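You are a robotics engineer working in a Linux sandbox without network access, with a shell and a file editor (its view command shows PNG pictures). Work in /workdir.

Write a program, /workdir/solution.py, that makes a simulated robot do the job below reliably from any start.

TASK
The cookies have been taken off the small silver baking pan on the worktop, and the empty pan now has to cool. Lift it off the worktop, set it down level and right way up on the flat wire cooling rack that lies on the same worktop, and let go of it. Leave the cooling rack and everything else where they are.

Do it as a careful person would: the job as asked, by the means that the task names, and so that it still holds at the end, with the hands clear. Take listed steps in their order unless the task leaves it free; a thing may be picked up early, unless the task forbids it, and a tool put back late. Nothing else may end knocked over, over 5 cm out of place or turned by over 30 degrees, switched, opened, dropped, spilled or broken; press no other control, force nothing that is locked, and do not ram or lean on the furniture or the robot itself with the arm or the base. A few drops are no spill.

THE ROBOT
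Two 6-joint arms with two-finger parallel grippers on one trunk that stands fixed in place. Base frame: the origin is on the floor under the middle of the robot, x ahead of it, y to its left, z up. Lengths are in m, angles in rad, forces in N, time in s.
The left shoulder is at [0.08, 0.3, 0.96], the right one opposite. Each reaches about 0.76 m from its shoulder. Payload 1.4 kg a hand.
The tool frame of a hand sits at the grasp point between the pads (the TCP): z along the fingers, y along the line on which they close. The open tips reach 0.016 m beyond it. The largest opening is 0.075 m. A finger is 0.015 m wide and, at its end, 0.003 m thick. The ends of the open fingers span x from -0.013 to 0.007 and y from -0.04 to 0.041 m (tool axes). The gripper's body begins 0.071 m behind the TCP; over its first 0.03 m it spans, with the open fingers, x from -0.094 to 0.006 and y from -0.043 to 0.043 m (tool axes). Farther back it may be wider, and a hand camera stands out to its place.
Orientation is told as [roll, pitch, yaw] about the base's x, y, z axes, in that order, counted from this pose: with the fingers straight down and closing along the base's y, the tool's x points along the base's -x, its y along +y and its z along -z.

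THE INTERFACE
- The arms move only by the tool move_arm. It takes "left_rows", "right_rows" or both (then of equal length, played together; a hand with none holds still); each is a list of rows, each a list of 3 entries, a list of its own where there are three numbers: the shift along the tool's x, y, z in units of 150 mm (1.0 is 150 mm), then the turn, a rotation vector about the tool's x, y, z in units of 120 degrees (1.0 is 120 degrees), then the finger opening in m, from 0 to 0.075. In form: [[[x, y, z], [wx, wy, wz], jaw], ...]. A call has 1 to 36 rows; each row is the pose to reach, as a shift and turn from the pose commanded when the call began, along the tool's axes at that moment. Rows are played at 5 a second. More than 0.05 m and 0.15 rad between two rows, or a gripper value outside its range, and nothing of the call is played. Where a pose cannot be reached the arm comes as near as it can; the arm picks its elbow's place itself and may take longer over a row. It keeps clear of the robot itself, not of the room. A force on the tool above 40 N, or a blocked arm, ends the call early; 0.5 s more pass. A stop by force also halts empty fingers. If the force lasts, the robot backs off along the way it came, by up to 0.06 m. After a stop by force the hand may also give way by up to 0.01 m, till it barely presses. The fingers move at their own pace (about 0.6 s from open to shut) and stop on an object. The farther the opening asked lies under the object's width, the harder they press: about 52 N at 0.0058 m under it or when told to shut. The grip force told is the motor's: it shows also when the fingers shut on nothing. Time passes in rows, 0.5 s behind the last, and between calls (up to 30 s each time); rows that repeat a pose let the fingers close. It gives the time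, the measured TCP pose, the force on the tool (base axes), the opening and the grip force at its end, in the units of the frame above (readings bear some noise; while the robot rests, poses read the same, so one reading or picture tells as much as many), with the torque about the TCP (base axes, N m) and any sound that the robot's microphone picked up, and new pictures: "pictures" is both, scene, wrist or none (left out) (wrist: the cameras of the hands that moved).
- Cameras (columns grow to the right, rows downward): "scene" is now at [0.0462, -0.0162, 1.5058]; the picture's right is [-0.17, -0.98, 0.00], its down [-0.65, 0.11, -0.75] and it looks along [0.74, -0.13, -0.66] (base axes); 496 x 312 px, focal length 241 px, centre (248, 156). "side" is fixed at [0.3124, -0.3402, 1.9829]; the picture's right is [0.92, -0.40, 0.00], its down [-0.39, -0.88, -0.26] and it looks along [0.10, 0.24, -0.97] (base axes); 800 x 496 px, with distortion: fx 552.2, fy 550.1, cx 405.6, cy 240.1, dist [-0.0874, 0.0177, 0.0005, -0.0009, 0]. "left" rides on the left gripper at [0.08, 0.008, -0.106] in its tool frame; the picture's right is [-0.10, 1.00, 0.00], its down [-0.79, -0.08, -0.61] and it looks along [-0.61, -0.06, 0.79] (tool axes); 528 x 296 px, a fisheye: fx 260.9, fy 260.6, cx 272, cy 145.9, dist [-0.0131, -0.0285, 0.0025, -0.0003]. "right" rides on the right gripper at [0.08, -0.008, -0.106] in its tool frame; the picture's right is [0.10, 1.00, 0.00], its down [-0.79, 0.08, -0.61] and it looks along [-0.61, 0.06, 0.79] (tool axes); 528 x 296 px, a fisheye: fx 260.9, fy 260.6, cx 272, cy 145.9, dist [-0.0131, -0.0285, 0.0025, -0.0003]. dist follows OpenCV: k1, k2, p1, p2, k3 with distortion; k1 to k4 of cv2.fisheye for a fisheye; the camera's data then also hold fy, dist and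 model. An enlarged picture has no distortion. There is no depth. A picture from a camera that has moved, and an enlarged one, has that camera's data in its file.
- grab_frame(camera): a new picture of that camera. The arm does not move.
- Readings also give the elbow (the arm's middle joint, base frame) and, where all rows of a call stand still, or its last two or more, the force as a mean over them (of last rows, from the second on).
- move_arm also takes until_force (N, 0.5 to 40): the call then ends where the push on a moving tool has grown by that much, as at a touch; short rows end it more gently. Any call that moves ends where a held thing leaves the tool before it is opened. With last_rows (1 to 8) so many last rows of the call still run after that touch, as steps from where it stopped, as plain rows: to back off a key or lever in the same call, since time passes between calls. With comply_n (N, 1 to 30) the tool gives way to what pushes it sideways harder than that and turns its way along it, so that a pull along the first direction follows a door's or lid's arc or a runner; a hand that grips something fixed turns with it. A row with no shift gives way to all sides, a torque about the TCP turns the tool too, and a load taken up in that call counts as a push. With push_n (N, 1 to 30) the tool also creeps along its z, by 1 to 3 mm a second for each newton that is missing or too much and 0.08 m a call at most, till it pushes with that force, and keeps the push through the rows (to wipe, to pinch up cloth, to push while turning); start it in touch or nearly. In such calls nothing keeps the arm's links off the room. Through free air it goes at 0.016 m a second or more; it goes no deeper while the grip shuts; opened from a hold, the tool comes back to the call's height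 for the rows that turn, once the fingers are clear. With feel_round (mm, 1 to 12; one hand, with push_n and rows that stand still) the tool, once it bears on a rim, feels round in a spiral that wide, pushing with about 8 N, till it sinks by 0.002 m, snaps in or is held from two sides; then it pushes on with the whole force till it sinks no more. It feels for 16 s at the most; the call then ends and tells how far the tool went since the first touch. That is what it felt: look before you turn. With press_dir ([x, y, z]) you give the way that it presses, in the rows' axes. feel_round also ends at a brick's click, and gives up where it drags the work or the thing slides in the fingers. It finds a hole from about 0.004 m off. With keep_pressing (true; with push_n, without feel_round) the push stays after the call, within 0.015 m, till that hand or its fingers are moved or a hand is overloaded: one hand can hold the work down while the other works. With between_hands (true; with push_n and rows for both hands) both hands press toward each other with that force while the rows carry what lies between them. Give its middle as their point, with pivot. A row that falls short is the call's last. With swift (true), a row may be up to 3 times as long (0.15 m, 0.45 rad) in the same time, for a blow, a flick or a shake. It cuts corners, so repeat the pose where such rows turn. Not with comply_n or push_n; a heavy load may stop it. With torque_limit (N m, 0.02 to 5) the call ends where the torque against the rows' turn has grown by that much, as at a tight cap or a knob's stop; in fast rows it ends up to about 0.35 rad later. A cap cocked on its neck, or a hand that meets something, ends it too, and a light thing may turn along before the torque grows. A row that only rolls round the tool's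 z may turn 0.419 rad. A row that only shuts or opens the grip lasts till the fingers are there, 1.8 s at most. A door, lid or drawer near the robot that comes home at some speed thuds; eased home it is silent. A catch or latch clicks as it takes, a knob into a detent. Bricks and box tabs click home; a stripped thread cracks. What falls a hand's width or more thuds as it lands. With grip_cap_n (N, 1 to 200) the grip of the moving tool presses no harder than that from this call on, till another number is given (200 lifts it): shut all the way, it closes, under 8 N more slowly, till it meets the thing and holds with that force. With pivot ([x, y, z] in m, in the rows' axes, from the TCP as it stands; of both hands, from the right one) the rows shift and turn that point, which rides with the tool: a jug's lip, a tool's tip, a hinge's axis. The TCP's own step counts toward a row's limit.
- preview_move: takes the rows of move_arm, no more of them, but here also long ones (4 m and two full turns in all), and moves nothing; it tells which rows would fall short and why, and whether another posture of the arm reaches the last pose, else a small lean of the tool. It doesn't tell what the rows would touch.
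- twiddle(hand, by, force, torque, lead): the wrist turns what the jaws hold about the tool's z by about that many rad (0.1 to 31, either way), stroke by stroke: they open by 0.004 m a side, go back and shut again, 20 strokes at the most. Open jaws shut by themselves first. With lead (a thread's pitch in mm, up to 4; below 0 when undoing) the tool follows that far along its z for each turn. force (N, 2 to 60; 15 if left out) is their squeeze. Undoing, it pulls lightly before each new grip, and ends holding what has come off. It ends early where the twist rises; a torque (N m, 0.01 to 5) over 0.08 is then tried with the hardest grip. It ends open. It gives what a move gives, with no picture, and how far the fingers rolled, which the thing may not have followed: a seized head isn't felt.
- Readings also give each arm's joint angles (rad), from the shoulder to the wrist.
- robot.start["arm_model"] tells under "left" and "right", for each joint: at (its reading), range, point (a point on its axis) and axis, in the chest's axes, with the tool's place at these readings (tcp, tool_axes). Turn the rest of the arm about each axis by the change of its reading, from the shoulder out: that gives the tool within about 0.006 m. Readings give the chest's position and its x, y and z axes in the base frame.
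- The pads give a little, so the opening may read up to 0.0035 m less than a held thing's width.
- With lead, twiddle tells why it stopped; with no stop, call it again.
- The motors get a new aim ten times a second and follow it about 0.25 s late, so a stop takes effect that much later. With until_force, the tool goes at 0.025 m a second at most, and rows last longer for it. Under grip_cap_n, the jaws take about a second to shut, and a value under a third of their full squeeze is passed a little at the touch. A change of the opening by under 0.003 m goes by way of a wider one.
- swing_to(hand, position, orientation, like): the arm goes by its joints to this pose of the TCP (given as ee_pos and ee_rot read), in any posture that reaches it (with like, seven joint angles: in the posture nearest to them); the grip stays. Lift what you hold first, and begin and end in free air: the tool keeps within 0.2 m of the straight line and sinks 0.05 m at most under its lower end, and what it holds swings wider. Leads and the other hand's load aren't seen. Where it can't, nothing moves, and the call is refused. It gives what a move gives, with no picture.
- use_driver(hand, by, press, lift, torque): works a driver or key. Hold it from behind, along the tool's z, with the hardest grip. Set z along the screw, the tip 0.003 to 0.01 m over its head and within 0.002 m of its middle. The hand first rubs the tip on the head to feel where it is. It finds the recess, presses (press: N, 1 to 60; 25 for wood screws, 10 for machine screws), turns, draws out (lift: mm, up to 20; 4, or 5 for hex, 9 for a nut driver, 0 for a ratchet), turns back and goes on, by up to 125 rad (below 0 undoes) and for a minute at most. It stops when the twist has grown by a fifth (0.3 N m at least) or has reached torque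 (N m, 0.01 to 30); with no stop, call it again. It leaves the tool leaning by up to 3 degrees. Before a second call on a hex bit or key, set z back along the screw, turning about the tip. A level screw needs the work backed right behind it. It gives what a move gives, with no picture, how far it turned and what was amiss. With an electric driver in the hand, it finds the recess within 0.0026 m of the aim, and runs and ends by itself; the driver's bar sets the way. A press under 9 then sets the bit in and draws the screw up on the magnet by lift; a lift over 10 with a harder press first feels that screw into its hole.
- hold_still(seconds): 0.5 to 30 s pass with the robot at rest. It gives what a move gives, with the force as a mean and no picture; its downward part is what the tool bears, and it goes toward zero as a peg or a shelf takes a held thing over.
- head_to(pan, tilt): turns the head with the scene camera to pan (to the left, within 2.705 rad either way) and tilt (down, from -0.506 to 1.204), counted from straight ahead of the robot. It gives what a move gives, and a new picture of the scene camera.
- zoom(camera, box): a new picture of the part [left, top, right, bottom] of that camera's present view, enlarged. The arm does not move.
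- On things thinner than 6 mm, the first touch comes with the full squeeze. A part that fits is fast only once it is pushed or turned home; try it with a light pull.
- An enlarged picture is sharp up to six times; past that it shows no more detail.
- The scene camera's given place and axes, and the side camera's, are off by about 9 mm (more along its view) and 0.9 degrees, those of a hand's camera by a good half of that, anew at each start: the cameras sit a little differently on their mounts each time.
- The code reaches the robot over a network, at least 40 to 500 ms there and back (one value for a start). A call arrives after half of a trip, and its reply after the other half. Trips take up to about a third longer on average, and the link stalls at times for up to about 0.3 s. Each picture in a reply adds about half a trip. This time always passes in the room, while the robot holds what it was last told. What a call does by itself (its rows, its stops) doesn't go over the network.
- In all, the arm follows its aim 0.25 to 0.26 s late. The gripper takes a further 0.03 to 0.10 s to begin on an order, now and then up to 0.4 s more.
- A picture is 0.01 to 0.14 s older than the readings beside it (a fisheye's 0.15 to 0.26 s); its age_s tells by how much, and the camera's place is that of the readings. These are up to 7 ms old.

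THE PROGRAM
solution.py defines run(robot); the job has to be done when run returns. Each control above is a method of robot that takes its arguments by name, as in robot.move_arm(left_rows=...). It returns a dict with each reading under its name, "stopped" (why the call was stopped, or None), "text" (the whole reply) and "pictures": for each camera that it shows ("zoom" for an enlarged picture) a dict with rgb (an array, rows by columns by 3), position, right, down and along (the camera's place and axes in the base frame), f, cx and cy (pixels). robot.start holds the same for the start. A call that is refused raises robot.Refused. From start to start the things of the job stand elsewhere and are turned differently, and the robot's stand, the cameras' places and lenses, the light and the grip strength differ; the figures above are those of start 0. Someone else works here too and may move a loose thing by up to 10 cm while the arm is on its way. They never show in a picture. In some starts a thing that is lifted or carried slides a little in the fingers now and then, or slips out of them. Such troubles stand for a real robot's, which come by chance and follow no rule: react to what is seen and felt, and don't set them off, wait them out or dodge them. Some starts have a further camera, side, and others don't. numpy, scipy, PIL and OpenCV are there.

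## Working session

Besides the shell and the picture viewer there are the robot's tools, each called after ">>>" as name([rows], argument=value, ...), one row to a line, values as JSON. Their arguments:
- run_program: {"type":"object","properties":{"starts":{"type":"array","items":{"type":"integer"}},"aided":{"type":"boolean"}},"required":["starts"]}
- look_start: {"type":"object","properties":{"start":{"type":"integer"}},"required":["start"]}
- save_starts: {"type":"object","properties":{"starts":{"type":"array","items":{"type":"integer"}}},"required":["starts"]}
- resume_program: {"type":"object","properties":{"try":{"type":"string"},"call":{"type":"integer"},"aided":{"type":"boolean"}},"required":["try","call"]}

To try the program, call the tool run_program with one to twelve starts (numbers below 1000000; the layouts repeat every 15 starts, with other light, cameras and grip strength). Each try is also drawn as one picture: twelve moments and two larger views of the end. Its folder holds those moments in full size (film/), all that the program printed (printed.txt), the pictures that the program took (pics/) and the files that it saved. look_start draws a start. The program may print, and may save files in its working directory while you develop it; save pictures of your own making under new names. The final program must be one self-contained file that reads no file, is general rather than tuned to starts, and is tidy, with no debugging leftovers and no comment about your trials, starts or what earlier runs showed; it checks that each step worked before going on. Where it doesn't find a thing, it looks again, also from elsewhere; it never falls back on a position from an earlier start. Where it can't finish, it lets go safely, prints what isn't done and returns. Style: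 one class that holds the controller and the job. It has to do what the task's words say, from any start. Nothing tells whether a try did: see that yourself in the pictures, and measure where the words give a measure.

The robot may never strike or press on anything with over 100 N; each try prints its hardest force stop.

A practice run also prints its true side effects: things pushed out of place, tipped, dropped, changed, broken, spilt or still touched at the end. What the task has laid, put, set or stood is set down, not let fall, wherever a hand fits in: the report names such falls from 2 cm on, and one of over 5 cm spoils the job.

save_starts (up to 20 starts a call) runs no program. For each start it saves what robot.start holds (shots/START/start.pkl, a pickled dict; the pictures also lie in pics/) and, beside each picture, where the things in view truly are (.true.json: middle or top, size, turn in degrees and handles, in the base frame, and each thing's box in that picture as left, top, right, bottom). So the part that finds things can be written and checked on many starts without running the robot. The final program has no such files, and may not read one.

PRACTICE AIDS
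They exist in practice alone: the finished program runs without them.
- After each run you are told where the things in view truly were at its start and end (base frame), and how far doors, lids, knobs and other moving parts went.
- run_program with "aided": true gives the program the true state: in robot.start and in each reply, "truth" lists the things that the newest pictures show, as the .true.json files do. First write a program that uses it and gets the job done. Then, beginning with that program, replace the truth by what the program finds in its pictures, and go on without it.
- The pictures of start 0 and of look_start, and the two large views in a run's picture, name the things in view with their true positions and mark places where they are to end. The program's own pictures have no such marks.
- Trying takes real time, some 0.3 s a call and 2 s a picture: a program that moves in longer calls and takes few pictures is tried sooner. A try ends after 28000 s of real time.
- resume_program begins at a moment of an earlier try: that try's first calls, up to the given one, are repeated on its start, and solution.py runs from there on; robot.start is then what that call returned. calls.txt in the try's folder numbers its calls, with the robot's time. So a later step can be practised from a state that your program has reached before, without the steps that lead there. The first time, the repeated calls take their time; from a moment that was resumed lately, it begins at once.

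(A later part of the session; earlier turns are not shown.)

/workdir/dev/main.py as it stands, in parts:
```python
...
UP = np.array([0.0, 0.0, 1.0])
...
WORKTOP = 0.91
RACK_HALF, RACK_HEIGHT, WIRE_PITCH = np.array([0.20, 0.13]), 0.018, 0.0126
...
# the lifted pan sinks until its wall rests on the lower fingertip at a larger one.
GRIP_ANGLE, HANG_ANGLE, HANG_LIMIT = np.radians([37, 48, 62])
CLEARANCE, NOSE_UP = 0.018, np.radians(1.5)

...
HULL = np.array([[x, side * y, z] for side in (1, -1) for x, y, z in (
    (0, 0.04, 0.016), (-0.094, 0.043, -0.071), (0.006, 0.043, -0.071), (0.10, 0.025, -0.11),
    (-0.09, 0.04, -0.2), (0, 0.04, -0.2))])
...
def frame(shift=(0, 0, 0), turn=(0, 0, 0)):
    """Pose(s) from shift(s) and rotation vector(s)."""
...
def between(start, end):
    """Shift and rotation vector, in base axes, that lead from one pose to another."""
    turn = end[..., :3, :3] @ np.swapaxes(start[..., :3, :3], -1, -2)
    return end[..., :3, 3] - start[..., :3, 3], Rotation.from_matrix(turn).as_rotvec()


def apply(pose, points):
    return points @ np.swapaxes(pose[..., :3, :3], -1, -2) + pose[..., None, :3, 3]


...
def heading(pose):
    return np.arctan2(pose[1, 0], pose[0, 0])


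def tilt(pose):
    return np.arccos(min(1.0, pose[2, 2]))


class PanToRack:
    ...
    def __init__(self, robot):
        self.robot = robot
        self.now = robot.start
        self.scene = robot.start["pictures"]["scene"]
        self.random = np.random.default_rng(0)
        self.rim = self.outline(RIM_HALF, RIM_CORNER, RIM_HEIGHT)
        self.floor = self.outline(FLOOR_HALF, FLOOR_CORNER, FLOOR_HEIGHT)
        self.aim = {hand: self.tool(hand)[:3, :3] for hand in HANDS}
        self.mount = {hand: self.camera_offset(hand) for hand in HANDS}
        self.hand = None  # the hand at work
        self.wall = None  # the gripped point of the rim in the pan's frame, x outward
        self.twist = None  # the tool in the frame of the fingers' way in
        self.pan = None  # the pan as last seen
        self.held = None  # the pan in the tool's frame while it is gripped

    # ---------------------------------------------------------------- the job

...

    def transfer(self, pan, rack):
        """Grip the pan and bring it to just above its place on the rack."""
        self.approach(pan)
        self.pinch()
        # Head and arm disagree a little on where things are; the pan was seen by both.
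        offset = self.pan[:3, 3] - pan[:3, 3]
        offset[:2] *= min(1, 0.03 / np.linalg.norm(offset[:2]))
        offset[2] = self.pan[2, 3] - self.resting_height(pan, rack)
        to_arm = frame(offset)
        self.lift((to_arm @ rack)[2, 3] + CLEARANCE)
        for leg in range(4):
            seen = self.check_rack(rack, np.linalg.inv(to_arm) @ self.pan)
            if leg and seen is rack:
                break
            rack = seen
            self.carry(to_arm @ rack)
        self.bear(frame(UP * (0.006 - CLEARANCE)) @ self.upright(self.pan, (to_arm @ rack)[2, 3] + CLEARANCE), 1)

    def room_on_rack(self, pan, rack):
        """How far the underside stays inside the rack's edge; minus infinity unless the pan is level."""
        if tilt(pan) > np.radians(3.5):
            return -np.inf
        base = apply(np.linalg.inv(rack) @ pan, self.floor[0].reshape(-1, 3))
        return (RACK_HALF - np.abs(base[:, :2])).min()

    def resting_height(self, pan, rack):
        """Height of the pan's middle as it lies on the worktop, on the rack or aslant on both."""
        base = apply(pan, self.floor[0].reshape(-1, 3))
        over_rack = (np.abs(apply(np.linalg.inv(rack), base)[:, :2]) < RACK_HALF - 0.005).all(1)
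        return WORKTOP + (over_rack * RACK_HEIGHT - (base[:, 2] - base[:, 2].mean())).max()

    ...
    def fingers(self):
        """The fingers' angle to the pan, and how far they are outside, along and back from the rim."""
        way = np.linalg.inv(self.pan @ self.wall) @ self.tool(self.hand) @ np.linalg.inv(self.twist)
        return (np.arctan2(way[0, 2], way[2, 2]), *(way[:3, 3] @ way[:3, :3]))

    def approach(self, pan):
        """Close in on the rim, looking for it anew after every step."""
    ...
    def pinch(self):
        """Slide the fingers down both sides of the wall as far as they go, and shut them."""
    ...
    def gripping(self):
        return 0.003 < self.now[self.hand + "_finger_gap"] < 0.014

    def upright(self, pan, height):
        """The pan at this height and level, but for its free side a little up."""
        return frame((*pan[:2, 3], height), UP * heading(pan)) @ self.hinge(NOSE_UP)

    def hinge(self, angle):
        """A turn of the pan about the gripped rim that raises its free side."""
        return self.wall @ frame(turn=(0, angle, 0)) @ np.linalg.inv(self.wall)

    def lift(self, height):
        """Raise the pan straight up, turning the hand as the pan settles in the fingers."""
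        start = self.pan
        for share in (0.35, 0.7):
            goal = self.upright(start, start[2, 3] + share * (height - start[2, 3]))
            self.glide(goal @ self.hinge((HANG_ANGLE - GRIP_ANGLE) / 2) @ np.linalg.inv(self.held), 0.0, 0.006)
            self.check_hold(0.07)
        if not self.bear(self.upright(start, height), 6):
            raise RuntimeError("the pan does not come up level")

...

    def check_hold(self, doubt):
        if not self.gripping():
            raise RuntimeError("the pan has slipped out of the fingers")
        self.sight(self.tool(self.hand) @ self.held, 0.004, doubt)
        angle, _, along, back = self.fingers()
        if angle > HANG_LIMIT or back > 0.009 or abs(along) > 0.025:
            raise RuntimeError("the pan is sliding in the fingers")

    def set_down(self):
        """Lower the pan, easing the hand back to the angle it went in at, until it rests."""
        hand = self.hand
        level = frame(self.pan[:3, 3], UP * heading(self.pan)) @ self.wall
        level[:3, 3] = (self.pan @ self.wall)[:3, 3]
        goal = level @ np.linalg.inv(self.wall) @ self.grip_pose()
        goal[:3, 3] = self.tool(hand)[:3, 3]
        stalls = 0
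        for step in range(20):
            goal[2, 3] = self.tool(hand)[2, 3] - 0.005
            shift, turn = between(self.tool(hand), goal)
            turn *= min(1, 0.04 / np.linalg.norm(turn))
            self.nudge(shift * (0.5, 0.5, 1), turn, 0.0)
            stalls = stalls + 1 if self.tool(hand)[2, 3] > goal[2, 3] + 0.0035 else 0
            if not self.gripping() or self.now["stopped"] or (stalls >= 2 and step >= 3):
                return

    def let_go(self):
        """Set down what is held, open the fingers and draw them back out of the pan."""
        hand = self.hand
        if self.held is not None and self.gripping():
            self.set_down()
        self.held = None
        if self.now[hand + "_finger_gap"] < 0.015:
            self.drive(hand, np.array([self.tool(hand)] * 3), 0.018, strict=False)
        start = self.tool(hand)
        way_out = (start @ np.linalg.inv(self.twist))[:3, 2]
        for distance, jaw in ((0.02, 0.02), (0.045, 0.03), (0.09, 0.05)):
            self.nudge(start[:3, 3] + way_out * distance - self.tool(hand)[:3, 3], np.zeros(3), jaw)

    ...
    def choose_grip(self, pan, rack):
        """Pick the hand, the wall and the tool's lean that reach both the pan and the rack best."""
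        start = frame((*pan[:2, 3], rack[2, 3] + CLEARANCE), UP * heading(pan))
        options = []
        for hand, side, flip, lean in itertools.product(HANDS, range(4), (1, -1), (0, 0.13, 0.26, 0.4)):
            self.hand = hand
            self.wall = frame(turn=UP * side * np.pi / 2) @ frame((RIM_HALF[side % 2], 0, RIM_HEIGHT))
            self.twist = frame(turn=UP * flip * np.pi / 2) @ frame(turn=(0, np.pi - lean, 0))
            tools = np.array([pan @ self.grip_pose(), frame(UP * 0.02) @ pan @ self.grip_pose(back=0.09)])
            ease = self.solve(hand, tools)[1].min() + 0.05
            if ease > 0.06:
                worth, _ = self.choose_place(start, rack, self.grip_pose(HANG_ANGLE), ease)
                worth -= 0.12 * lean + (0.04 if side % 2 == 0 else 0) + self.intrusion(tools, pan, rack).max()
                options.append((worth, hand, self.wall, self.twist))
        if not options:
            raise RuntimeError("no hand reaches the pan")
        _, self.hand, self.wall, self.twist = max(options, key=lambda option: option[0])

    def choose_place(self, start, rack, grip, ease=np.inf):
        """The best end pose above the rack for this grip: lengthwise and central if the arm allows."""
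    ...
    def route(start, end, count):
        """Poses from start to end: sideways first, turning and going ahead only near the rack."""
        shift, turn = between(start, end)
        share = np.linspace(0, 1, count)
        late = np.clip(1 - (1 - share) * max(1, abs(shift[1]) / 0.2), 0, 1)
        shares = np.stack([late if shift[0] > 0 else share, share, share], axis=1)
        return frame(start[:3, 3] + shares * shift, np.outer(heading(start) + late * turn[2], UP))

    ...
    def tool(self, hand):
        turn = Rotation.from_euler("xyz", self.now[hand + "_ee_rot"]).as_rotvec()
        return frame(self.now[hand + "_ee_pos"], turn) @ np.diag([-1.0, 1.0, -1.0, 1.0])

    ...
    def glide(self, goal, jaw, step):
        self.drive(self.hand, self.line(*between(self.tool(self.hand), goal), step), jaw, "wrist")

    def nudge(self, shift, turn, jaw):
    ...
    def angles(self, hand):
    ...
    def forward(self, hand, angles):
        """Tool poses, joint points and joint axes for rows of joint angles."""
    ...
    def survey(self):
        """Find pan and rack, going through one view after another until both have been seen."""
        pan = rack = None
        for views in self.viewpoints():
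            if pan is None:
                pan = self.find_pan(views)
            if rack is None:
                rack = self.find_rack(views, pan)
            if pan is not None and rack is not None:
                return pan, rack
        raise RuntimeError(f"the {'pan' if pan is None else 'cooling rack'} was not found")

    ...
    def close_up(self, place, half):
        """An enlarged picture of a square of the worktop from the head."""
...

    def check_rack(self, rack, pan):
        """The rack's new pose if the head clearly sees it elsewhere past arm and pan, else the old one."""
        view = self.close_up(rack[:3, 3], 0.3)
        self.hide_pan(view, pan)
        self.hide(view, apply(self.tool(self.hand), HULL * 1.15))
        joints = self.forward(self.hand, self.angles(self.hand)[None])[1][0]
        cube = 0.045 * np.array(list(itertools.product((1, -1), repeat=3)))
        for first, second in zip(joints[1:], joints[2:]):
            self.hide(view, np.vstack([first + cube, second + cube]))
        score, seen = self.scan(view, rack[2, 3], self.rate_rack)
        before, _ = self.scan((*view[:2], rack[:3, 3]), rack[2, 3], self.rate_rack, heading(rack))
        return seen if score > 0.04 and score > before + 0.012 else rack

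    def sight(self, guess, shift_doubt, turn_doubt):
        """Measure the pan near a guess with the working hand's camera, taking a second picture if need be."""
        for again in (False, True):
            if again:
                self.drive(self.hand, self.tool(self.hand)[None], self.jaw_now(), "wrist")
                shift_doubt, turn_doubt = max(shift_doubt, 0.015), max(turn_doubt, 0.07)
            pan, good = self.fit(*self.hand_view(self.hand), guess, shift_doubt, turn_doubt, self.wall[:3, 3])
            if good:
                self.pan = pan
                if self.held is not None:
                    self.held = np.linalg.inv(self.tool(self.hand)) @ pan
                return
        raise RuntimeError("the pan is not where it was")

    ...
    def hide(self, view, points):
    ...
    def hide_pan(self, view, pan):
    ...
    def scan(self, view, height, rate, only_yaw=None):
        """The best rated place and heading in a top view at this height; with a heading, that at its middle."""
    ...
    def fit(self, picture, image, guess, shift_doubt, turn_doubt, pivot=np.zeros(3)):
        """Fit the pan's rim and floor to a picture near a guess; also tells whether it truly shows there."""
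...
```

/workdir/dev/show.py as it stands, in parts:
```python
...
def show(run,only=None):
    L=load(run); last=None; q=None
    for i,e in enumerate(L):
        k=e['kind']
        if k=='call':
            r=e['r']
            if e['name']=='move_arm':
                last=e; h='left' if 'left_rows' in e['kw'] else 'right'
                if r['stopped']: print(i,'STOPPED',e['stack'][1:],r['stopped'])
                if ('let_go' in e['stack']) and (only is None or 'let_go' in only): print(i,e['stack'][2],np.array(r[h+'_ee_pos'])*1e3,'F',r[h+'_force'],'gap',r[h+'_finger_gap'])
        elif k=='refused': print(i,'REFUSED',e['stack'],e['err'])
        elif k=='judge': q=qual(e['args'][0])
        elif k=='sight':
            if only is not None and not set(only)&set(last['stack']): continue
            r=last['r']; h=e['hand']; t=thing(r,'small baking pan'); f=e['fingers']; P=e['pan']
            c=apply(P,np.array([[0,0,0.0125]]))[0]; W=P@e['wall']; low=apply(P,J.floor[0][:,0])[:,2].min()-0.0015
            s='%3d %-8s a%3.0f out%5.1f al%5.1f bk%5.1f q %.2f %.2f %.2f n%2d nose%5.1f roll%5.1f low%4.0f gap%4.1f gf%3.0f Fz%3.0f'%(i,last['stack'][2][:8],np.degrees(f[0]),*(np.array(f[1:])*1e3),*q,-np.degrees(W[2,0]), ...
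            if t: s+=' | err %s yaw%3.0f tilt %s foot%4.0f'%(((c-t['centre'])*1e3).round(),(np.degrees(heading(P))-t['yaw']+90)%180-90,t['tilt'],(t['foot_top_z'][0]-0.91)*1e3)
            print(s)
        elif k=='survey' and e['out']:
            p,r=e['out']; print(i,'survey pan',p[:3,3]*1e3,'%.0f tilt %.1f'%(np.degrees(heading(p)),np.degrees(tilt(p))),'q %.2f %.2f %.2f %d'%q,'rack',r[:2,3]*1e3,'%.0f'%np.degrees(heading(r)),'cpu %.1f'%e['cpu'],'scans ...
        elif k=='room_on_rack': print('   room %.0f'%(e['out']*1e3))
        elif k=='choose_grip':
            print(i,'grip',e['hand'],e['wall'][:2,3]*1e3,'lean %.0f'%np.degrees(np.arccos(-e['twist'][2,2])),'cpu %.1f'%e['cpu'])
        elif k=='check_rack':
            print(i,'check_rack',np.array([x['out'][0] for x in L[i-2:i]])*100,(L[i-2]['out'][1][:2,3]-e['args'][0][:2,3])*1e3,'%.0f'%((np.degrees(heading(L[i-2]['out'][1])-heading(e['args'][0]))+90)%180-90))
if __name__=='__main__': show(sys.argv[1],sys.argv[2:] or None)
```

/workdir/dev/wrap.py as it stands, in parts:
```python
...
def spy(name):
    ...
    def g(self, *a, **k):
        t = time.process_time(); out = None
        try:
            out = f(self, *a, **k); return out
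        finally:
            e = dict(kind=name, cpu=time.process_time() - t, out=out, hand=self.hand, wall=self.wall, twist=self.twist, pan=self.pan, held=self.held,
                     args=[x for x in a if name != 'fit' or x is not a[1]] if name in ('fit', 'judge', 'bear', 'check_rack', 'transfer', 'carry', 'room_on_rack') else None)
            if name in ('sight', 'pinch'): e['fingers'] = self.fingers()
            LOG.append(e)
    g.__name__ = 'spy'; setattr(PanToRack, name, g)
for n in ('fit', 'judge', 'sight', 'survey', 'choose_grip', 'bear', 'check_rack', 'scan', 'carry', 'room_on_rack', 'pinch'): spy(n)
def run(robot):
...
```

```bash
cd /workdir && python3 dev/show.py runs/010_start5; python3 dev/show.py runs/010_start8
```

```text
16 survey pan [ 525.5 -308.1  914.2] 89 tilt 0.6 q 0.63 0.54 0.39 36 rack [581.  95.] 90 cpu 2.7 scans [36.7 11.4 12.6  5.  18.7 15.4]
   room -317
18 grip right [ 0.  97.8] lean 0 cpu 0.8
 22 transfer a 35 out -4.5 al 11.3 bk103.1 q 0.60 0.50 0.36 n19 nose  1.7 roll -3.4 low   6 gap75.0 gf  0 Fz  1 | err [-0. -1. 15.] yaw -2 tilt 0 foot   0
 26 transfer a 38 out -5.1 al -1.7 bk 74.9 q 0.61 0.45 0.37 n18 nose  1.8 roll -3.6 low   3 gap75.0 gf  0 Fz  2 | err [-1. -2. 13.] yaw -1 tilt 0 foot   0
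 30 transfer a 37 out -1.2 al -2.3 bk 47.4 q 0.61 0.47 0.34 n18 nose  2.0 roll -3.5 low   1 gap50.0 gf  0 Fz  2 | err [-0. -4. 11.] yaw -1 tilt 0 foot   0
 34 transfer a 37 out -1.5 al -3.1 bk 28.4 q 0.60 0.50 0.34 n18 nose  2.3 roll -3.4 low   1 gap30.0 gf  0 Fz  2 | err [-1. -6. 11.] yaw -1 tilt 0 foot   0
 38 transfer a 37 out  0.9 al -1.0 bk 19.9 q 0.58 0.37 0.33 n16 nose  2.3 roll -3.4 low   1 gap22.0 gf  0 Fz  2 | err [-1. -6. 11.] yaw -1 tilt 0 foot   0
 42 transfer a 37 out  0.6 al  0.7 bk 12.9 q 0.57 0.41 0.34 n17 nose  2.5 roll -3.2 low   1 gap22.0 gf  0 Fz  3 | err [-0. -6. 10.] yaw -1 tilt 0 foot   0
 46 transfer a 37 out -0.7 al  0.8 bk  5.1 q 0.59 0.40 0.34 n16 nose  2.5 roll -3.3 low  -0 gap22.0 gf  0 Fz  1 | err [-0. -6. 10.] yaw -1 tilt 0 foot   0
 50 transfer a 37 out -2.0 al  0.4 bk  0.6 q 0.60 0.41 0.34 n13 nose  2.6 roll -3.2 low  -0 gap15.9 gf  0 Fz  2 | err [-1. -6. 10.] yaw -1 tilt 0 foot   0
 54 transfer a 37 out -0.3 al -0.4 bk -2.4 q 0.60 0.42 0.33 n13 nose  2.8 roll -3.0 low  -1 gap15.9 gf  0 Fz  1 | err [-1. -6.  9.] yaw -1 tilt 0 foot   0
 58 transfer a 37 out -0.4 al  1.0 bk -4.9 q 0.57 0.38 0.36 n13 nose  3.0 roll -3.1 low  -1 gap15.9 gf  0 Fz  3 | err [-1. -5.  9.] yaw -1 tilt 0 foot   0
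 62 transfer a 37 out  0.7 al  0.6 bk -4.4 q 0.57 0.36 0.33 n13 nose  3.0 roll -3.2 low  -1 gap 7.3 gf 50 Fz  2 | err [ 0. -5.  9.] yaw -1 tilt 0 foot   0
 67 transfer a 38 out  0.1 al  0.4 bk -5.3 q 0.57 0.41 0.34 n12 nose  3.3 roll -1.5 low   6 gap 7.3 gf 50 Fz -2 | err [-2. -3. 10.] yaw -0 tilt 1 foot   0
 71 transfer a 40 out -0.7 al -0.2 bk -5.4 q 0.56 0.32 0.35 n12 nose  1.7 roll  0.5 low  17 gap 7.3 gf 50 Fz -6 | err [-1. -2. 11.] yaw  0 tilt 4 foot  -1
 75 transfer a 40 out -1.1 al  0.2 bk -4.8 q 0.62 0.33 0.33 n12 nose  1.6 roll  0.6 low  43 gap 7.3 gf 50 Fz -5 | err [-1. -2. 10.] yaw  1 tilt 4 foot  25
80 check_rack [17.5 17.5] [-1.  1.] 0
 84 transfer a 40 out -0.4 al  0.5 bk -4.4 q 0.60 0.34 0.34 n12 nose  1.6 roll  0.4 low  46 gap 7.3 gf 50 Fz -4 | err [-1. -1.  8.] yaw -1 tilt 4 foot  29
 89 transfer a 41 out  0.0 al  1.8 bk -3.6 q 0.56 0.27 0.32 n12 nose  1.5 roll -0.3 low  43 gap 7.3 gf 49 Fz -4 | err [-1.  0.  5.] yaw -0 tilt 4 foot  29
 94 transfer a 41 out -0.1 al  3.3 bk -3.4 q 0.57 0.35 0.34 n13 nose  1.9 roll -0.3 low  45 gap 7.3 gf 50 Fz -3 | err [-2.  2.  4.] yaw -0 tilt 4 foot  34
 99 transfer a 41 out  0.5 al  4.6 bk -3.3 q 0.61 0.55 0.33 n13 nose  1.8 roll  0.1 low  44 gap 7.3 gf 50 Fz -4 | err [-2.  3.  3.] yaw -0 tilt 5 foot  32
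104 transfer a 41 out  1.4 al  5.2 bk -3.1 q 0.59 0.51 0.32 n13 nose  1.2 roll  0.2 low  44 gap 7.4 gf 50 Fz -4 | err [-2.  4.  2.] yaw -1 tilt 5 foot  31
109 transfer a 41 out  0.3 al  5.3 bk -3.8 q 0.59 0.38 0.32 n13 nose  1.5 roll -0.2 low  42 gap 7.4 gf 49 Fz -4 | err [-4.  4.  3.] yaw -1 tilt 5 foot  31
114 transfer a 41 out  0.3 al  6.3 bk -3.4 q 0.57 0.29 0.32 n13 nose  1.5 roll -0.1 low  44 gap 7.4 gf 50 Fz -3 | err [-3.  5.  3.] yaw -0 tilt 5 foot  30
119 transfer a 41 out -0.2 al  6.4 bk -3.9 q 0.57 0.27 0.30 n13 nose  1.8 roll  0.4 low  43 gap 7.4 gf 50 Fz -5 | err [-4.  4.  4.] yaw -1 tilt 5 foot  29
124 transfer a 41 out  0.2 al  6.5 bk -3.9 q 0.61 0.39 0.31 n13 nose  1.6 roll  0.2 low  45 gap 7.4 gf 50 Fz -6 | err [-3.  5.  5.] yaw -1 tilt 5 foot  30
129 transfer a 41 out  1.0 al  5.5 bk -2.8 q 0.58 0.29 0.31 n12 nose  1.1 roll  0.6 low  38 gap 7.4 gf 50 Fz -1 | err [-2.  4.  6.] yaw -2 tilt 6 foot  20
135 check_rack [1. 1.] [1. 1.] 0
139 transfer a 41 out  0.8 al  6.0 bk -2.1 q 0.57 0.28 0.33 n12 nose  2.4 roll -0.3 low  29 gap 7.4 gf 50 Fz -1 | err [-2.  3.  6.] yaw -2 tilt 4 foot  17
141 let_go [491.6  81.5 962.6] F [-2.4, -4.8, -3.3] gap 0.0073
142 let_go [494.4  84.8 963.5] F [-6.5, -7.3, -3.6] gap 0.0073
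143 let_go [496.2  86.1 964.3] F [-5.0, -5.7, -3.1] gap 0.0074
144 let_go [499.8  86.6 966.5] F [-6.4, -8.0, -2.7] gap 0.0072
145 let_go [497.   82.1 956.9] F [-0.5, 0.7, -0.7] gap 0.0181
146 let_go [489.5  79.8 968.3] F [4.3, 4.4, -0.9] gap 0.0202
147 let_go [470.3  79.7 989.9] F [1.6, 1.9, -1.3] gap 0.0302
148 let_go [ 447.7   74.1 1024.3] F [2.1, 1.2, -0.6] gap 0.0502
163 survey pan [584.   90.5 923.9] 102 tilt 0.6 q 0.55 0.41 0.27 36 rack [579.  95.] 90 cpu 2.4 scans [ 0.5 29.8 23.   2.8  7.7  5.2]
   room 23
16 survey pan [562.3 -89.4 901.9] 83 tilt 0.5 q 0.60 0.49 0.32 36 rack [571. 239.] 0 cpu 2.8 scans [11.3 23.3 14.4  0.7 19.7 23.4]
   room -319
18 grip left [ 0.  97.8] lean 0 cpu 0.9
 22 transfer a 36 out -0.4 al -9.9 bk103.3 q 0.62 0.48 0.32 n19 nose  0.1 roll  2.3 low   3 gap74.9 gf  0 Fz -4 | err [-0. -9.  8.] yaw -1 tilt 0 foot   0
 26 transfer a 38 out -4.7 al  3.4 bk 74.5 q 0.63 0.52 0.32 n19 nose  0.2 roll  2.4 low   1 gap74.9 gf  0 Fz  2 | err [ 1. -6.  6.] yaw -1 tilt 0 foot   0
 30 transfer a 37 out -0.3 al  1.8 bk 46.3 q 0.64 0.45 0.34 n18 nose  0.3 roll  2.0 low   2 gap50.0 gf  0 Fz  4 | err [ 1. -5.  7.] yaw -1 tilt 0 foot   0
 34 transfer a 37 out -0.8 al  1.3 bk 30.9 q 0.62 0.41 0.33 n18 nose  0.7 roll  2.3 low   0 gap30.1 gf  0 Fz  1 | err [ 3. -4.  6.] yaw -1 tilt 0 foot   0
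 38 transfer a 36 out  1.4 al  0.3 bk 20.3 q 0.60 0.40 0.28 n18 nose  0.7 roll  2.3 low   1 gap22.0 gf  0 Fz  1 | err [ 2. -4.  7.] yaw -1 tilt 0 foot   0
 42 transfer a 36 out  2.9 al  0.9 bk 12.8 q 0.63 0.42 0.31 n15 nose  0.9 roll  2.2 low   0 gap22.0 gf  0 Fz -0 | err [ 3. -2.  6.] yaw -1 tilt 0 foot   0
 46 transfer a 37 out -0.7 al  3.1 bk  3.9 q 0.63 0.50 0.29 n16 nose  0.8 roll  2.4 low   1 gap22.0 gf  0 Fz  0 | err [ 3. -1.  7.] yaw -1 tilt 0 foot   0
 50 transfer a 38 out -1.0 al  0.5 bk  0.7 q 0.61 0.45 0.31 n14 nose  0.6 roll  2.2 low   1 gap16.1 gf  0 Fz  2 | err [ 4. -2.  7.] yaw -1 tilt 0 foot   0
 54 transfer a 37 out -0.8 al -0.5 bk -6.9 q 0.58 0.42 0.31 n13 nose  0.8 roll  2.1 low   2 gap16.1 gf  0 Fz -1 | err [ 1. -1.  7.] yaw -1 tilt 0 foot   0
 58 transfer a 37 out  1.2 al  0.0 bk -7.4 q 0.61 0.47 0.32 n12 nose  0.6 roll  2.0 low   3 gap 7.3 gf 60 Fz  0 | err [1. 0. 8.] yaw -1 tilt 0 foot   0
 63 transfer a 41 out  0.9 al -1.2 bk -7.0 q 0.61 0.44 0.33 n13 nose  1.1 roll  1.4 low   5 gap 7.3 gf 60 Fz  1 | err [-1. -4.  8.] yaw -2 tilt 0 foot   0
 67 transfer a 41 out  1.0 al  0.2 bk -7.0 q 0.62 0.49 0.32 n12 nose  3.8 roll -1.2 low  12 gap 7.3 gf 60 Fz -3 | err [-1. -2. 10.] yaw -3 tilt 4 foot  -2
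 71 transfer a 38 out  1.6 al -1.2 bk-10.1 q 0.65 0.56 0.32 n13 nose  5.1 roll  0.7 low  57 gap 6.6 gf 61 Fz -4 | err [2. 1. 7.] yaw -2 tilt 4 foot  48
 75 transfer a 38 out  1.1 al -1.4 bk-10.0 q 0.66 0.53 0.32 n13 nose  1.6 roll  0.3 low  42 gap 6.6 gf 60 Fz -5 | err [3. 1. 7.] yaw -2 tilt 2 foot  32
80 check_rack [18.5 18.5] [1. 1.] 0
 84 transfer a 38 out  1.1 al -0.6 bk -9.9 q 0.64 0.55 0.31 n12 nose  0.5 roll -0.8 low  30 gap 6.6 gf 60 Fz -1 | err [ 3. -0.  7.] yaw -2 tilt 3 foot  16
 88 transfer a 38 out -0.0 al -0.7 bk-10.7 q 0.65 0.60 0.30 n13 nose  1.5 roll  0.2 low  40 gap 6.6 gf 60 Fz -1 | err [1. 1. 8.] yaw -3 tilt 2 foot  30
 93 transfer a 38 out  0.0 al -1.2 bk-10.9 q 0.66 0.64 0.30 n13 nose  1.6 roll -0.0 low  47 gap 6.6 gf 60 Fz -0 | err [1. 1. 8.] yaw -3 tilt 2 foot  37
 98 transfer a 38 out  0.7 al -1.2 bk-12.3 q 0.61 0.50 0.30 n13 nose  1.1 roll -0.1 low  45 gap 6.6 gf 60 Fz -1 | err [ 1. -0.  9.] yaw -3 tilt 2 foot  34
103 transfer a 39 out  1.0 al  0.1 bk-12.3 q 0.60 0.50 0.29 n12 nose  0.9 roll  0.3 low  43 gap 6.6 gf 60 Fz -2 | err [1. 2. 8.] yaw -3 tilt 2 foot  33
108 transfer a 39 out  1.2 al -0.3 bk-11.9 q 0.63 0.62 0.27 n12 nose  1.5 roll  0.5 low  42 gap 6.6 gf 60 Fz -2 | err [2. 0. 8.] yaw -4 tilt 2 foot  32
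113 transfer a 38 out  0.6 al  0.9 bk-11.2 q 0.58 0.50 0.31 n12 nose  1.7 roll -0.3 low  42 gap 6.6 gf 60 Fz -2 | err [1. 3. 8.] yaw -3 tilt 2 foot  32
118 transfer a 38 out  0.7 al  1.6 bk-10.7 q 0.55 0.37 0.31 n12 nose  1.4 roll  0.2 low  42 gap 6.6 gf 60 Fz -2 | err [1. 5. 8.] yaw -2 tilt 1 foot  33
123 transfer a 38 out  1.1 al  1.8 bk-10.6 q 0.56 0.42 0.31 n12 nose  1.3 roll  0.0 low  43 gap 6.6 gf 60 Fz -2 | err [2. 5. 8.] yaw -3 tilt 1 foot  33
129 check_rack [2.3 2.3] [ 1. -1.] 0
133 transfer a 38 out  1.2 al  1.3 bk -9.1 q 0.55 0.40 0.31 n12 nose  2.3 roll  0.4 low  33 gap 6.6 gf 60 Fz -2 | err [2. 6. 8.] yaw -3 tilt 1 foot  26
135 let_go [484.5 232.2 953. ] F [0.7, -1.5, -1.8] gap 0.0066
136 let_go [486.  233.8 952.1] F [1.1, -1.5, -0.7] gap 0.0066
137 let_go [487.5 235.7 952.3] F [1.8, -2.4, -0.6] gap 0.0066
138 let_go [487.2 235.6 952.3] F [-3.5, 0.3, -1.9] gap 0.0066
139 let_go [487.9 233.3 952.5] F [-3.4, 1.3, -1.3] gap 0.0175
140 let_go [480.6 233.3 966.2] F [0.7, 1.0, -2.0] gap 0.0196
141 let_go [464.4 230.5 993.2] F [3.5, -0.9, 0.3] gap 0.0297
142 let_go [ 431.2  234.3 1022.4] F [0.7, 0.7, -1.0] gap 0.0497
157 survey pan [581.5 235.5 912.1] 90 tilt 0.5 q 0.56 0.40 0.31 36 rack [571. 239.] 0 cpu 2.6 scans [ 7.4 24.1 38.2  0.7  8.4 10.4]
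   room 13
```

View /workdir/runs/010_start8/film.png

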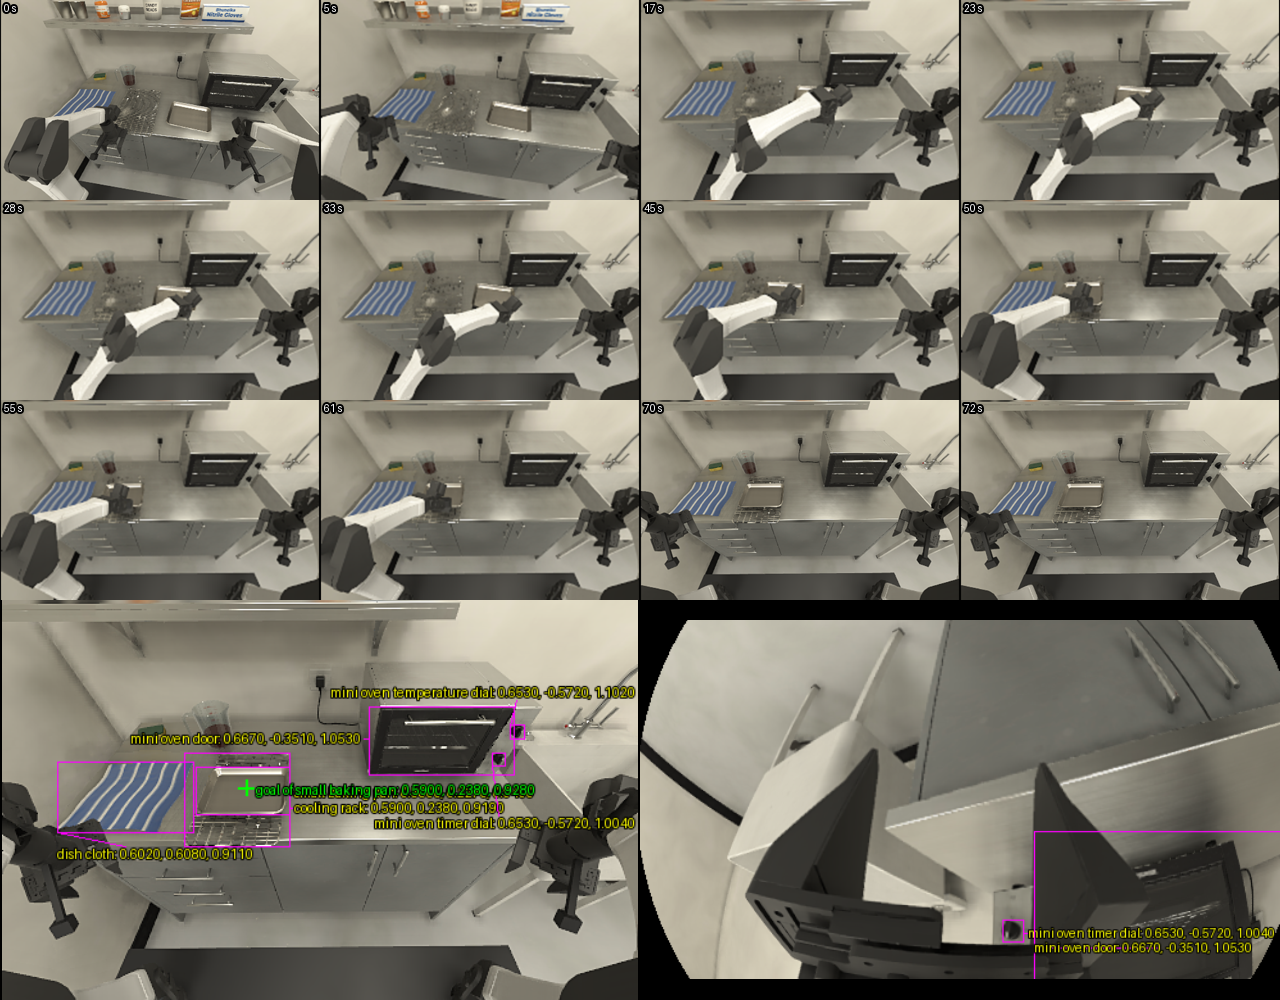

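```bash
cd /workdir && python3 - <<'E'
s=open('dev/main.py').read()
def cut(a,b,new):
    global s
    i=s.index(a); j=s.index(b,i); s=s[:i]+new+s[j:]
s=s.replace("GRIP_ANGLE, HANG_ANGLE, HANG_LIMIT = np.radians([37, 48, 62])","GRIP_ANGLE, HANG_ANGLE, HANG_LIMIT = np.radians([37, 42, 58])")
s=s.replace("CLEARANCE, NOSE_UP = 0.018, np.radians(1.5)","CLEARANCE, NOSE_UP = 0.018, np.radians(1)")
s=s.replace('''def tilt(pose):''','''def levelled(pose, height):
    """The level pose with this one's place and heading, at a given height."""
    return frame((*pose[:2, 3], height), UP * heading(pose))


def tilt(pose):''')
s=s.replace('''        self.held = None  # the pan in the tool's frame while it is gripped
''','''        self.held = None  # the pan in the tool's frame while it is gripped
        self.slant = None  # how a truly level pan appears by the arm's readings
''')
cut("    def transfer(self","    def room_on_rack",'''    def transfer(self, pan, rack):
        """Grip the pan and bring it to just above its place on the rack."""
        self.approach(pan)
        self.pinch()
        # The arm's readings are a little off. The pan at rest shows by how much.
        own_tilt, read_tilt = (np.linalg.inv(levelled(pose, pose[2, 3])) @ pose for pose in (pan, self.pan))
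        self.slant = np.linalg.inv(own_tilt) @ read_tilt if tilt(pan) > 0.035 else read_tilt
        height = self.pan[2, 3] - pan[2, 3] + WORKTOP + RACK_HEIGHT
        self.lift(height + CLEARANCE)
        place, last = None, None
        for _ in range(4):
            seen, rack = self.look_down(pan if last is None else last, rack, self.pan[2, 3] - height)
            shift, turn = between(seen, levelled(self.pan, seen[2, 3]))
            target = levelled(frame(rack[:3, 3] + shift, turn + UP * heading(rack)), height)
            if place is not None and np.linalg.norm(between(self.pan, target @ place)[0][:2]) < 0.005:
                break
            end = self.carry(target)
            place, last = np.linalg.inv(target) @ end, rack @ np.linalg.inv(target) @ self.pan
        self.bear(levelled(target @ place, height + 0.008) @ self.slant, 1)

''')
cut("    def upright(self","    def hinge(",'')
cut("    def lift(self","    def check_hold",'''    def carried(self, level):
        """A level pose of the pan as the hand is to bear it: with its free side a little up."""
        return level @ self.slant @ self.hinge(NOSE_UP)

    def lift(self, height):
        """Raise the pan straight up, turning the hand as the pan settles in the fingers."""
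        start = self.pan
        for share in (0.3, 0.6):
            self.bear(self.carried(levelled(start, start[2, 3] + share * (height - start[2, 3]))), 1)
        if not self.bear(self.carried(levelled(start, height)), 6):
            raise RuntimeError("the pan does not come up level")

    def carry(self, rack):
        """Take the pan over the rack in short steps, each from a checked height; gives the end pose."""
        start = levelled(self.pan, rack[2, 3] + CLEARANCE)
        _, end = self.choose_place(start, rack, self.slant @ np.linalg.inv(self.held))
        path = self.route(start, end, 100)
        travelled = np.linalg.norm(np.diff(apply(path, self.rim[0][:, 0]), axis=0), axis=2).max(1).cumsum()
        # The first step is short, as the arm settles when its joints begin to turn.
        first = min(0.015, travelled[-1])
        for mark in np.linspace(first, travelled[-1], int(np.ceil((travelled[-1] - first) / 0.05)) + 1):
            goal = self.carried(path[np.searchsorted(travelled, mark - 1e-9) + 1])
            if not self.bear(goal, 4):
                raise RuntimeError("the pan cannot be kept level and clear of the rack")
        return end

    def bear(self, goal, tries):
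        """Steer the held pan to a pose; tells whether it has got there, high and level enough."""
        for _ in range(tries):
            self.glide(goal @ np.linalg.inv(self.held), 0.0, 0.012)
            self.check_hold()
            error = np.linalg.inv(goal) @ self.pan
            sag, miss = -apply(error, self.floor[0][:, 0])[:, 2].min(), np.hypot(*error[:2, 3])
            if sag < 0.007 and tilt(error) < 0.07 and miss < 0.025:
                return True
        return sag < 0.011 and miss < 0.04

''')
s=s.replace("def check_hold(self, doubt):","def check_hold(self):").replace("self.sight(self.tool(self.hand) @ self.held, 0.004, doubt)","self.sight(self.tool(self.hand) @ self.held, 0.004, 0.04)")
cut("    def set_down(self","    def let_go",'''    def set_down(self):
        """Lower the pan in short steps until the hand no longer follows, because the pan rests."""
        stalls = 0
        for step in range(20):
            before = self.tool(self.hand)[2, 3]
            self.nudge(-0.005 * UP, -0.012 * (step < 3) * (self.pan @ self.wall)[:3, 1], 0.0)
            stalls = stalls + 1 if before - self.tool(self.hand)[2, 3] < 0.0015 else 0
            if not self.gripping() or self.now["stopped"] or (stalls >= 2 and step >= 3):
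                return

''')
s=s.replace("start = frame((*pan[:2, 3], rack[2, 3] + CLEARANCE), UP * heading(pan))","start = levelled(pan, rack[2, 3] + CLEARANCE)")
s=s.replace('''            if pan is not None and rack is not None:
                return pan, rack''','''            if pan is not None and rack is not None:
                return self.along_sight(pan, self.resting_height(pan, rack)), rack''')
cut("    def check_rack(self","    def sight(self",'''    def along_sight(self, pan, height):
        """The pan moved along the head's line of sight to a known height, which a picture tells poorly."""
        ray = pan[:3, 3] - self.scene["position"]
        return frame(ray * (height - pan[2, 3]) / ray[2]) @ pan

    def look_down(self, pan, rack, above):
        """Held pan and rack as the head sees them past the arm; each as expected where it is too hidden."""
        view = self.close_up((pan[:3, 3] + rack[:3, 3]) / 2, 0.26 + np.abs(pan - rack)[:2, 3].max() / 4)
        self.hide(view, apply(self.tool(self.hand), HULL * 1.1))
        joints = self.forward(self.hand, self.angles(self.hand)[None])[1][0]
        cube = 0.04 * np.array(list(itertools.product((1, -1), repeat=3)))
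        for first, second in zip(joints[1:], joints[2:]):
            self.hide(view, np.vstack([first + cube, second + cube]))
        pan = levelled(pan, rack[2, 3] + above)
        seen, good = self.fit(*view[:2], pan, 0.012, 0.025)
        if good:
            pan = levelled(self.along_sight(seen, pan[2, 3]), pan[2, 3])
        self.hide_pan(view, pan)
        view = *view[:2], rack[:3, 3]
        score, seen = self.scan(view, rack[2, 3], self.rate_rack)
        before, _ = self.scan(view, rack[2, 3], self.rate_rack, heading(rack))
        if score > max(0.015, before + 0.012):
            rack = seen if seen[:3, 0] @ rack[:3, 0] > 0 else seen @ frame(turn=UP * np.pi)
        return pan, rack

''')
open('dev/main.py','w').write(s)
w=open('dev/wrap.py').read().replace("'check_rack'","'look_down'").replace("'room_on_rack', 'pinch')","'room_on_rack', 'pinch', 'choose_place')").replace("held=self.held,","held=self.held, slant=self.slant,")
open('dev/wrap.py','w').write(w)
v=open('dev/show.py').read()
i=v.index("        elif k=='check_rack'"); j=v.index("if __name__")
v=v[:i]+'''        elif k=='look_down' and e['out']:
            print(i,'look_down q %.2f %.2f %.2f %d'%q,'pan moved',(e['out'][0]-e['args'][0])[:2,3]*1e3,'rel',(e['out'][0]-e['out'][1])[:2,3]*1e3,'rack',np.array([x['out'][0] for x in L[i-2:i]])*100,(L[i-2]['out'][1][:2,3]-e['args'][1][:2,3])*1e3,'%.0f'%((np.degrees(heading(L[i-2]['out'][1])-heading(e['args'][1]))+90)%180-90),'MOVED' if e['out'][1] is not e['args'][1] and np.abs(e['out'][1]-e['args'][1]).max()>1e-6 else '')
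        elif k=='carry' and e['out'] is not None:
            rel=np.linalg.inv(e['args'][0])@e['out']; print(i,'carried to',rel[:2,3]*1e3,'%.0f'%np.degrees(heading(rel)))
'''+v[j:]
v=v.replace("last['stack'][2][:8]","[x for x in last['stack'] if x not in('run','transfer')][0][:8]")
v=v.replace("P=e['pan']\n","P=e['pan']\n            if e.get('slant') is not None and e['held'] is not None and 'pinch' not in last['stack']: P=P@np.linalg.inv(e['slant'])\n")
open('dev/show.py','w').write(v)
E
cat dev/main.py dev/wrap.py > solution.py; python3 -c "import sys; sys.path.insert(0,'dev'); import main"
```

```text
(no output)
```

>>> run_program(starts=[0,1,9], aided=true)

```text
start 0: the program ran to its end; ended at 260 s after 183 calls; force stops 0; side effects: none; picture: runs/011_start0/film.png
truly, at the start (base frame, m): small baking pan middle [0.521, -0.295, 0.922], turned 71.0 degrees; cooling rack top [0.59, 0.09, 0.928], turned 0.0 degrees; cooling rack middle [0.59, 0.09, 0.919], turned 0.0 degrees; dish cloth middle [0.602, 0.558, 0.911], its own corners [[0.433, 0.717, 0.911], [0.444, 0.412, 0.912], [0.752, 0.411, 0.911], [0.741, 0.715, 0.911]], 100% lying open; top supply cupboard drawer middle [0.663, 0.428, 0.787], slid to 0.0 (shut 0.0, open 0.475); mini oven timer dial middle [0.653, -0.622, 1.004], turned to -0.0 degrees (shut 0.0, open 270.0); right supply cupboard cupboard door middle [0.465, -0.475, 0.515], turned to 0.0 degrees (shut 0.0, open 94.0); mini oven temperature dial middle [0.653, -0.622, 1.102], turned to -0.0 degrees (shut 0.0, open 270.0)
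truly, at the end (base frame, m): small baking pan middle [0.594, 0.088, 0.94], turned 90.0 degrees; cooling rack top [0.59, 0.09, 0.928], turned 0.0 degrees; dish cloth middle [0.602, 0.558, 0.911], its own corners [[0.433, 0.717, 0.911], [0.444, 0.412, 0.912], [0.752, 0.411, 0.911], [0.741, 0.715, 0.911]], 100% lying open; mini oven door middle [0.667, -0.401, 1.053], turned to -0.0 degrees (shut 0.0, open 88.0); mini oven timer dial middle [0.653, -0.622, 1.004], turned to -0.0 degrees (shut 0.0, open 270.0); mini oven temperature dial middle [0.653, -0.622, 1.102], turned to -0.0 degrees (shut 0.0, open 270.0)
truly, parts that move: top supply cupboard drawer slides from 0 (shut) to 475 (open) mm: 0 at the start, 0 to 0 on the way, 0 at the end; mini oven timer dial turns from 0 (shut) to 270 (open) degrees: -0 at the start, -0 to -0 on the way, -0 at the end; right supply cupboard cupboard door turns from 0 (shut) to 94 (open) degrees: 0 at the start, 0 to 0 on the way, 0 at the end; mini oven temperature dial turns from 0 (shut) to 270 (open) degrees: -0 at the start, -0 to -0 on the way, -0 at the end; mini oven door turns from 0 (shut) to 88 (open) degrees: -0 at the start, -0 to -0 on the way, -0 at the end; left supply cupboard cupboard door turns from 0 (shut) to 94 (open) degrees: 0 at the start, 0 to 0 on the way, 0 at the end
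Done: the pan lies level on the cooling rack and the hands are clear.

start 1: the program ran to its end; ended at 78 s after 55 calls; force stops 0; side effects: none; picture: runs/011_start1/film.png
truly, at the start (base frame, m): small baking pan middle [0.528, -0.103, 0.922], turned -85.0 degrees; cooling rack top [0.619, 0.18, 0.928], turned 0.0 degrees; cooling rack middle [0.619, 0.18, 0.919], turned 0.0 degrees; dish cloth middle [0.602, 0.508, 0.911], its own corners [[0.433, 0.667, 0.911], [0.444, 0.362, 0.912], [0.752, 0.361, 0.911], [0.741, 0.665, 0.911]], 100% lying open; top supply cupboard drawer middle [0.663, 0.378, 0.787], slid to 0.0 (shut 0.0, open 0.475); mini oven door middle [0.667, -0.451, 1.053], turned to -0.0 degrees (shut 0.0, open 88.0); second supply cupboard drawer middle [0.663, 0.378, 0.641], slid to 0.0 (shut 0.0, open 0.475); left supply cupboard cupboard door middle [0.465, -0.118, 0.515], turned to 0.0 degrees (shut 0.0, open 94.0)
truly, at the end (base frame, m): small baking pan middle [0.635, 0.174, 0.94], turned -8.0 degrees; cooling rack top [0.619, 0.179, 0.928], turned 0.0 degrees; dish cloth middle [0.602, 0.508, 0.911], its own corners [[0.433, 0.667, 0.911], [0.444, 0.362, 0.912], [0.752, 0.361, 0.911], [0.741, 0.665, 0.911]], 100% lying open; mini oven door middle [0.667, -0.451, 1.053], turned to -0.0 degrees (shut 0.0, open 88.0)
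truly, parts that move: top supply cupboard drawer slides from 0 (shut) to 475 (open) mm: 0 at the start, 0 to 0 on the way, 0 at the end; mini oven door turns from 0 (shut) to 88 (open) degrees: -0 at the start, -0 to -0 on the way, -0 at the end; second supply cupboard drawer slides from 0 (shut) to 475 (open) mm: 0 at the start, 0 to 0 on the way, 0 at the end; left supply cupboard cupboard door turns from 0 (shut) to 94 (open) degrees: 0 at the start, 0 to 0 on the way, 0 at the end
Done: the pan lies level on the cooling rack and the hands are clear.

start 9: the program ran to its end; ended at 81 s after 54 calls; force stops 0; side effects: none; picture: runs/011_start9/film.png
truly, at the start (base frame, m): small baking pan middle [0.53, -0.221, 0.922], turned -92.0 degrees; cooling rack top [0.555, 0.184, 0.928], turned 90.0 degrees; cooling rack middle [0.555, 0.184, 0.919], turned 90.0 degrees; dish cloth middle [0.602, 0.558, 0.911], its own corners [[0.433, 0.717, 0.911], [0.444, 0.412, 0.912], [0.752, 0.411, 0.911], [0.741, 0.715, 0.911]], 100% lying open; top supply cupboard drawer middle [0.663, 0.428, 0.787], slid to 0.0 (shut 0.0, open 0.475); mini oven door middle [0.667, -0.401, 1.053], turned to -0.0 degrees (shut 0.0, open 88.0); right supply cupboard cupboard door middle [0.465, -0.475, 0.515], turned to 0.0 degrees (shut 0.0, open 94.0); second supply cupboard drawer middle [0.663, 0.428, 0.641], slid to 0.0 (shut 0.0, open 0.475)
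truly, at the end (base frame, m): small baking pan middle [0.566, 0.161, 0.94], turned -93.0 degrees; cooling rack top [0.555, 0.184, 0.928], turned 90.0 degrees; dish cloth middle [0.602, 0.558, 0.911], its own corners [[0.433, 0.717, 0.911], [0.444, 0.412, 0.912], [0.752, 0.411, 0.911], [0.741, 0.715, 0.911]], 100% lying open; cooling rack middle [0.555, 0.184, 0.919], turned 90.0 degrees; mini oven door middle [0.667, -0.401, 1.053], turned to -0.0 degrees (shut 0.0, open 88.0); mini oven timer dial middle [0.653, -0.622, 1.004], turned to -0.0 degrees (shut 0.0, open 270.0); mini oven temperature dial middle [0.653, -0.622, 1.102], turned to -0.0 degrees (shut 0.0, open 270.0)
truly, parts that move: top supply cupboard drawer slides from 0 (shut) to 475 (open) mm: 0 at the start, 0 to 0 on the way, 0 at the end; mini oven door turns from 0 (shut) to 88 (open) degrees: -0 at the start, -0 to -0 on the way, -0 at the end; right supply cupboard cupboard door turns from 0 (shut) to 94 (open) degrees: 0 at the start, 0 to 0 on the way, 0 at the end; second supply cupboard drawer slides from 0 (shut) to 475 (open) mm: 0 at the start, 0 to 0 on the way, 0 at the end; mini oven timer dial turns from 0 (shut) to 270 (open) degrees: -0 at the start, -0 to -0 on the way, -0 at the end; mini oven temperature dial turns from 0 (shut) to 270 (open) degrees: -0 at the start, -0 to -0 on the way, -0 at the end; left supply cupboard cupboard door turns from 0 (shut) to 94 (open) degrees: 0 at the start, 0 to 0 on the way, 0 at the end
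Done: the pan lies level on the cooling rack and the hands are clear.
```

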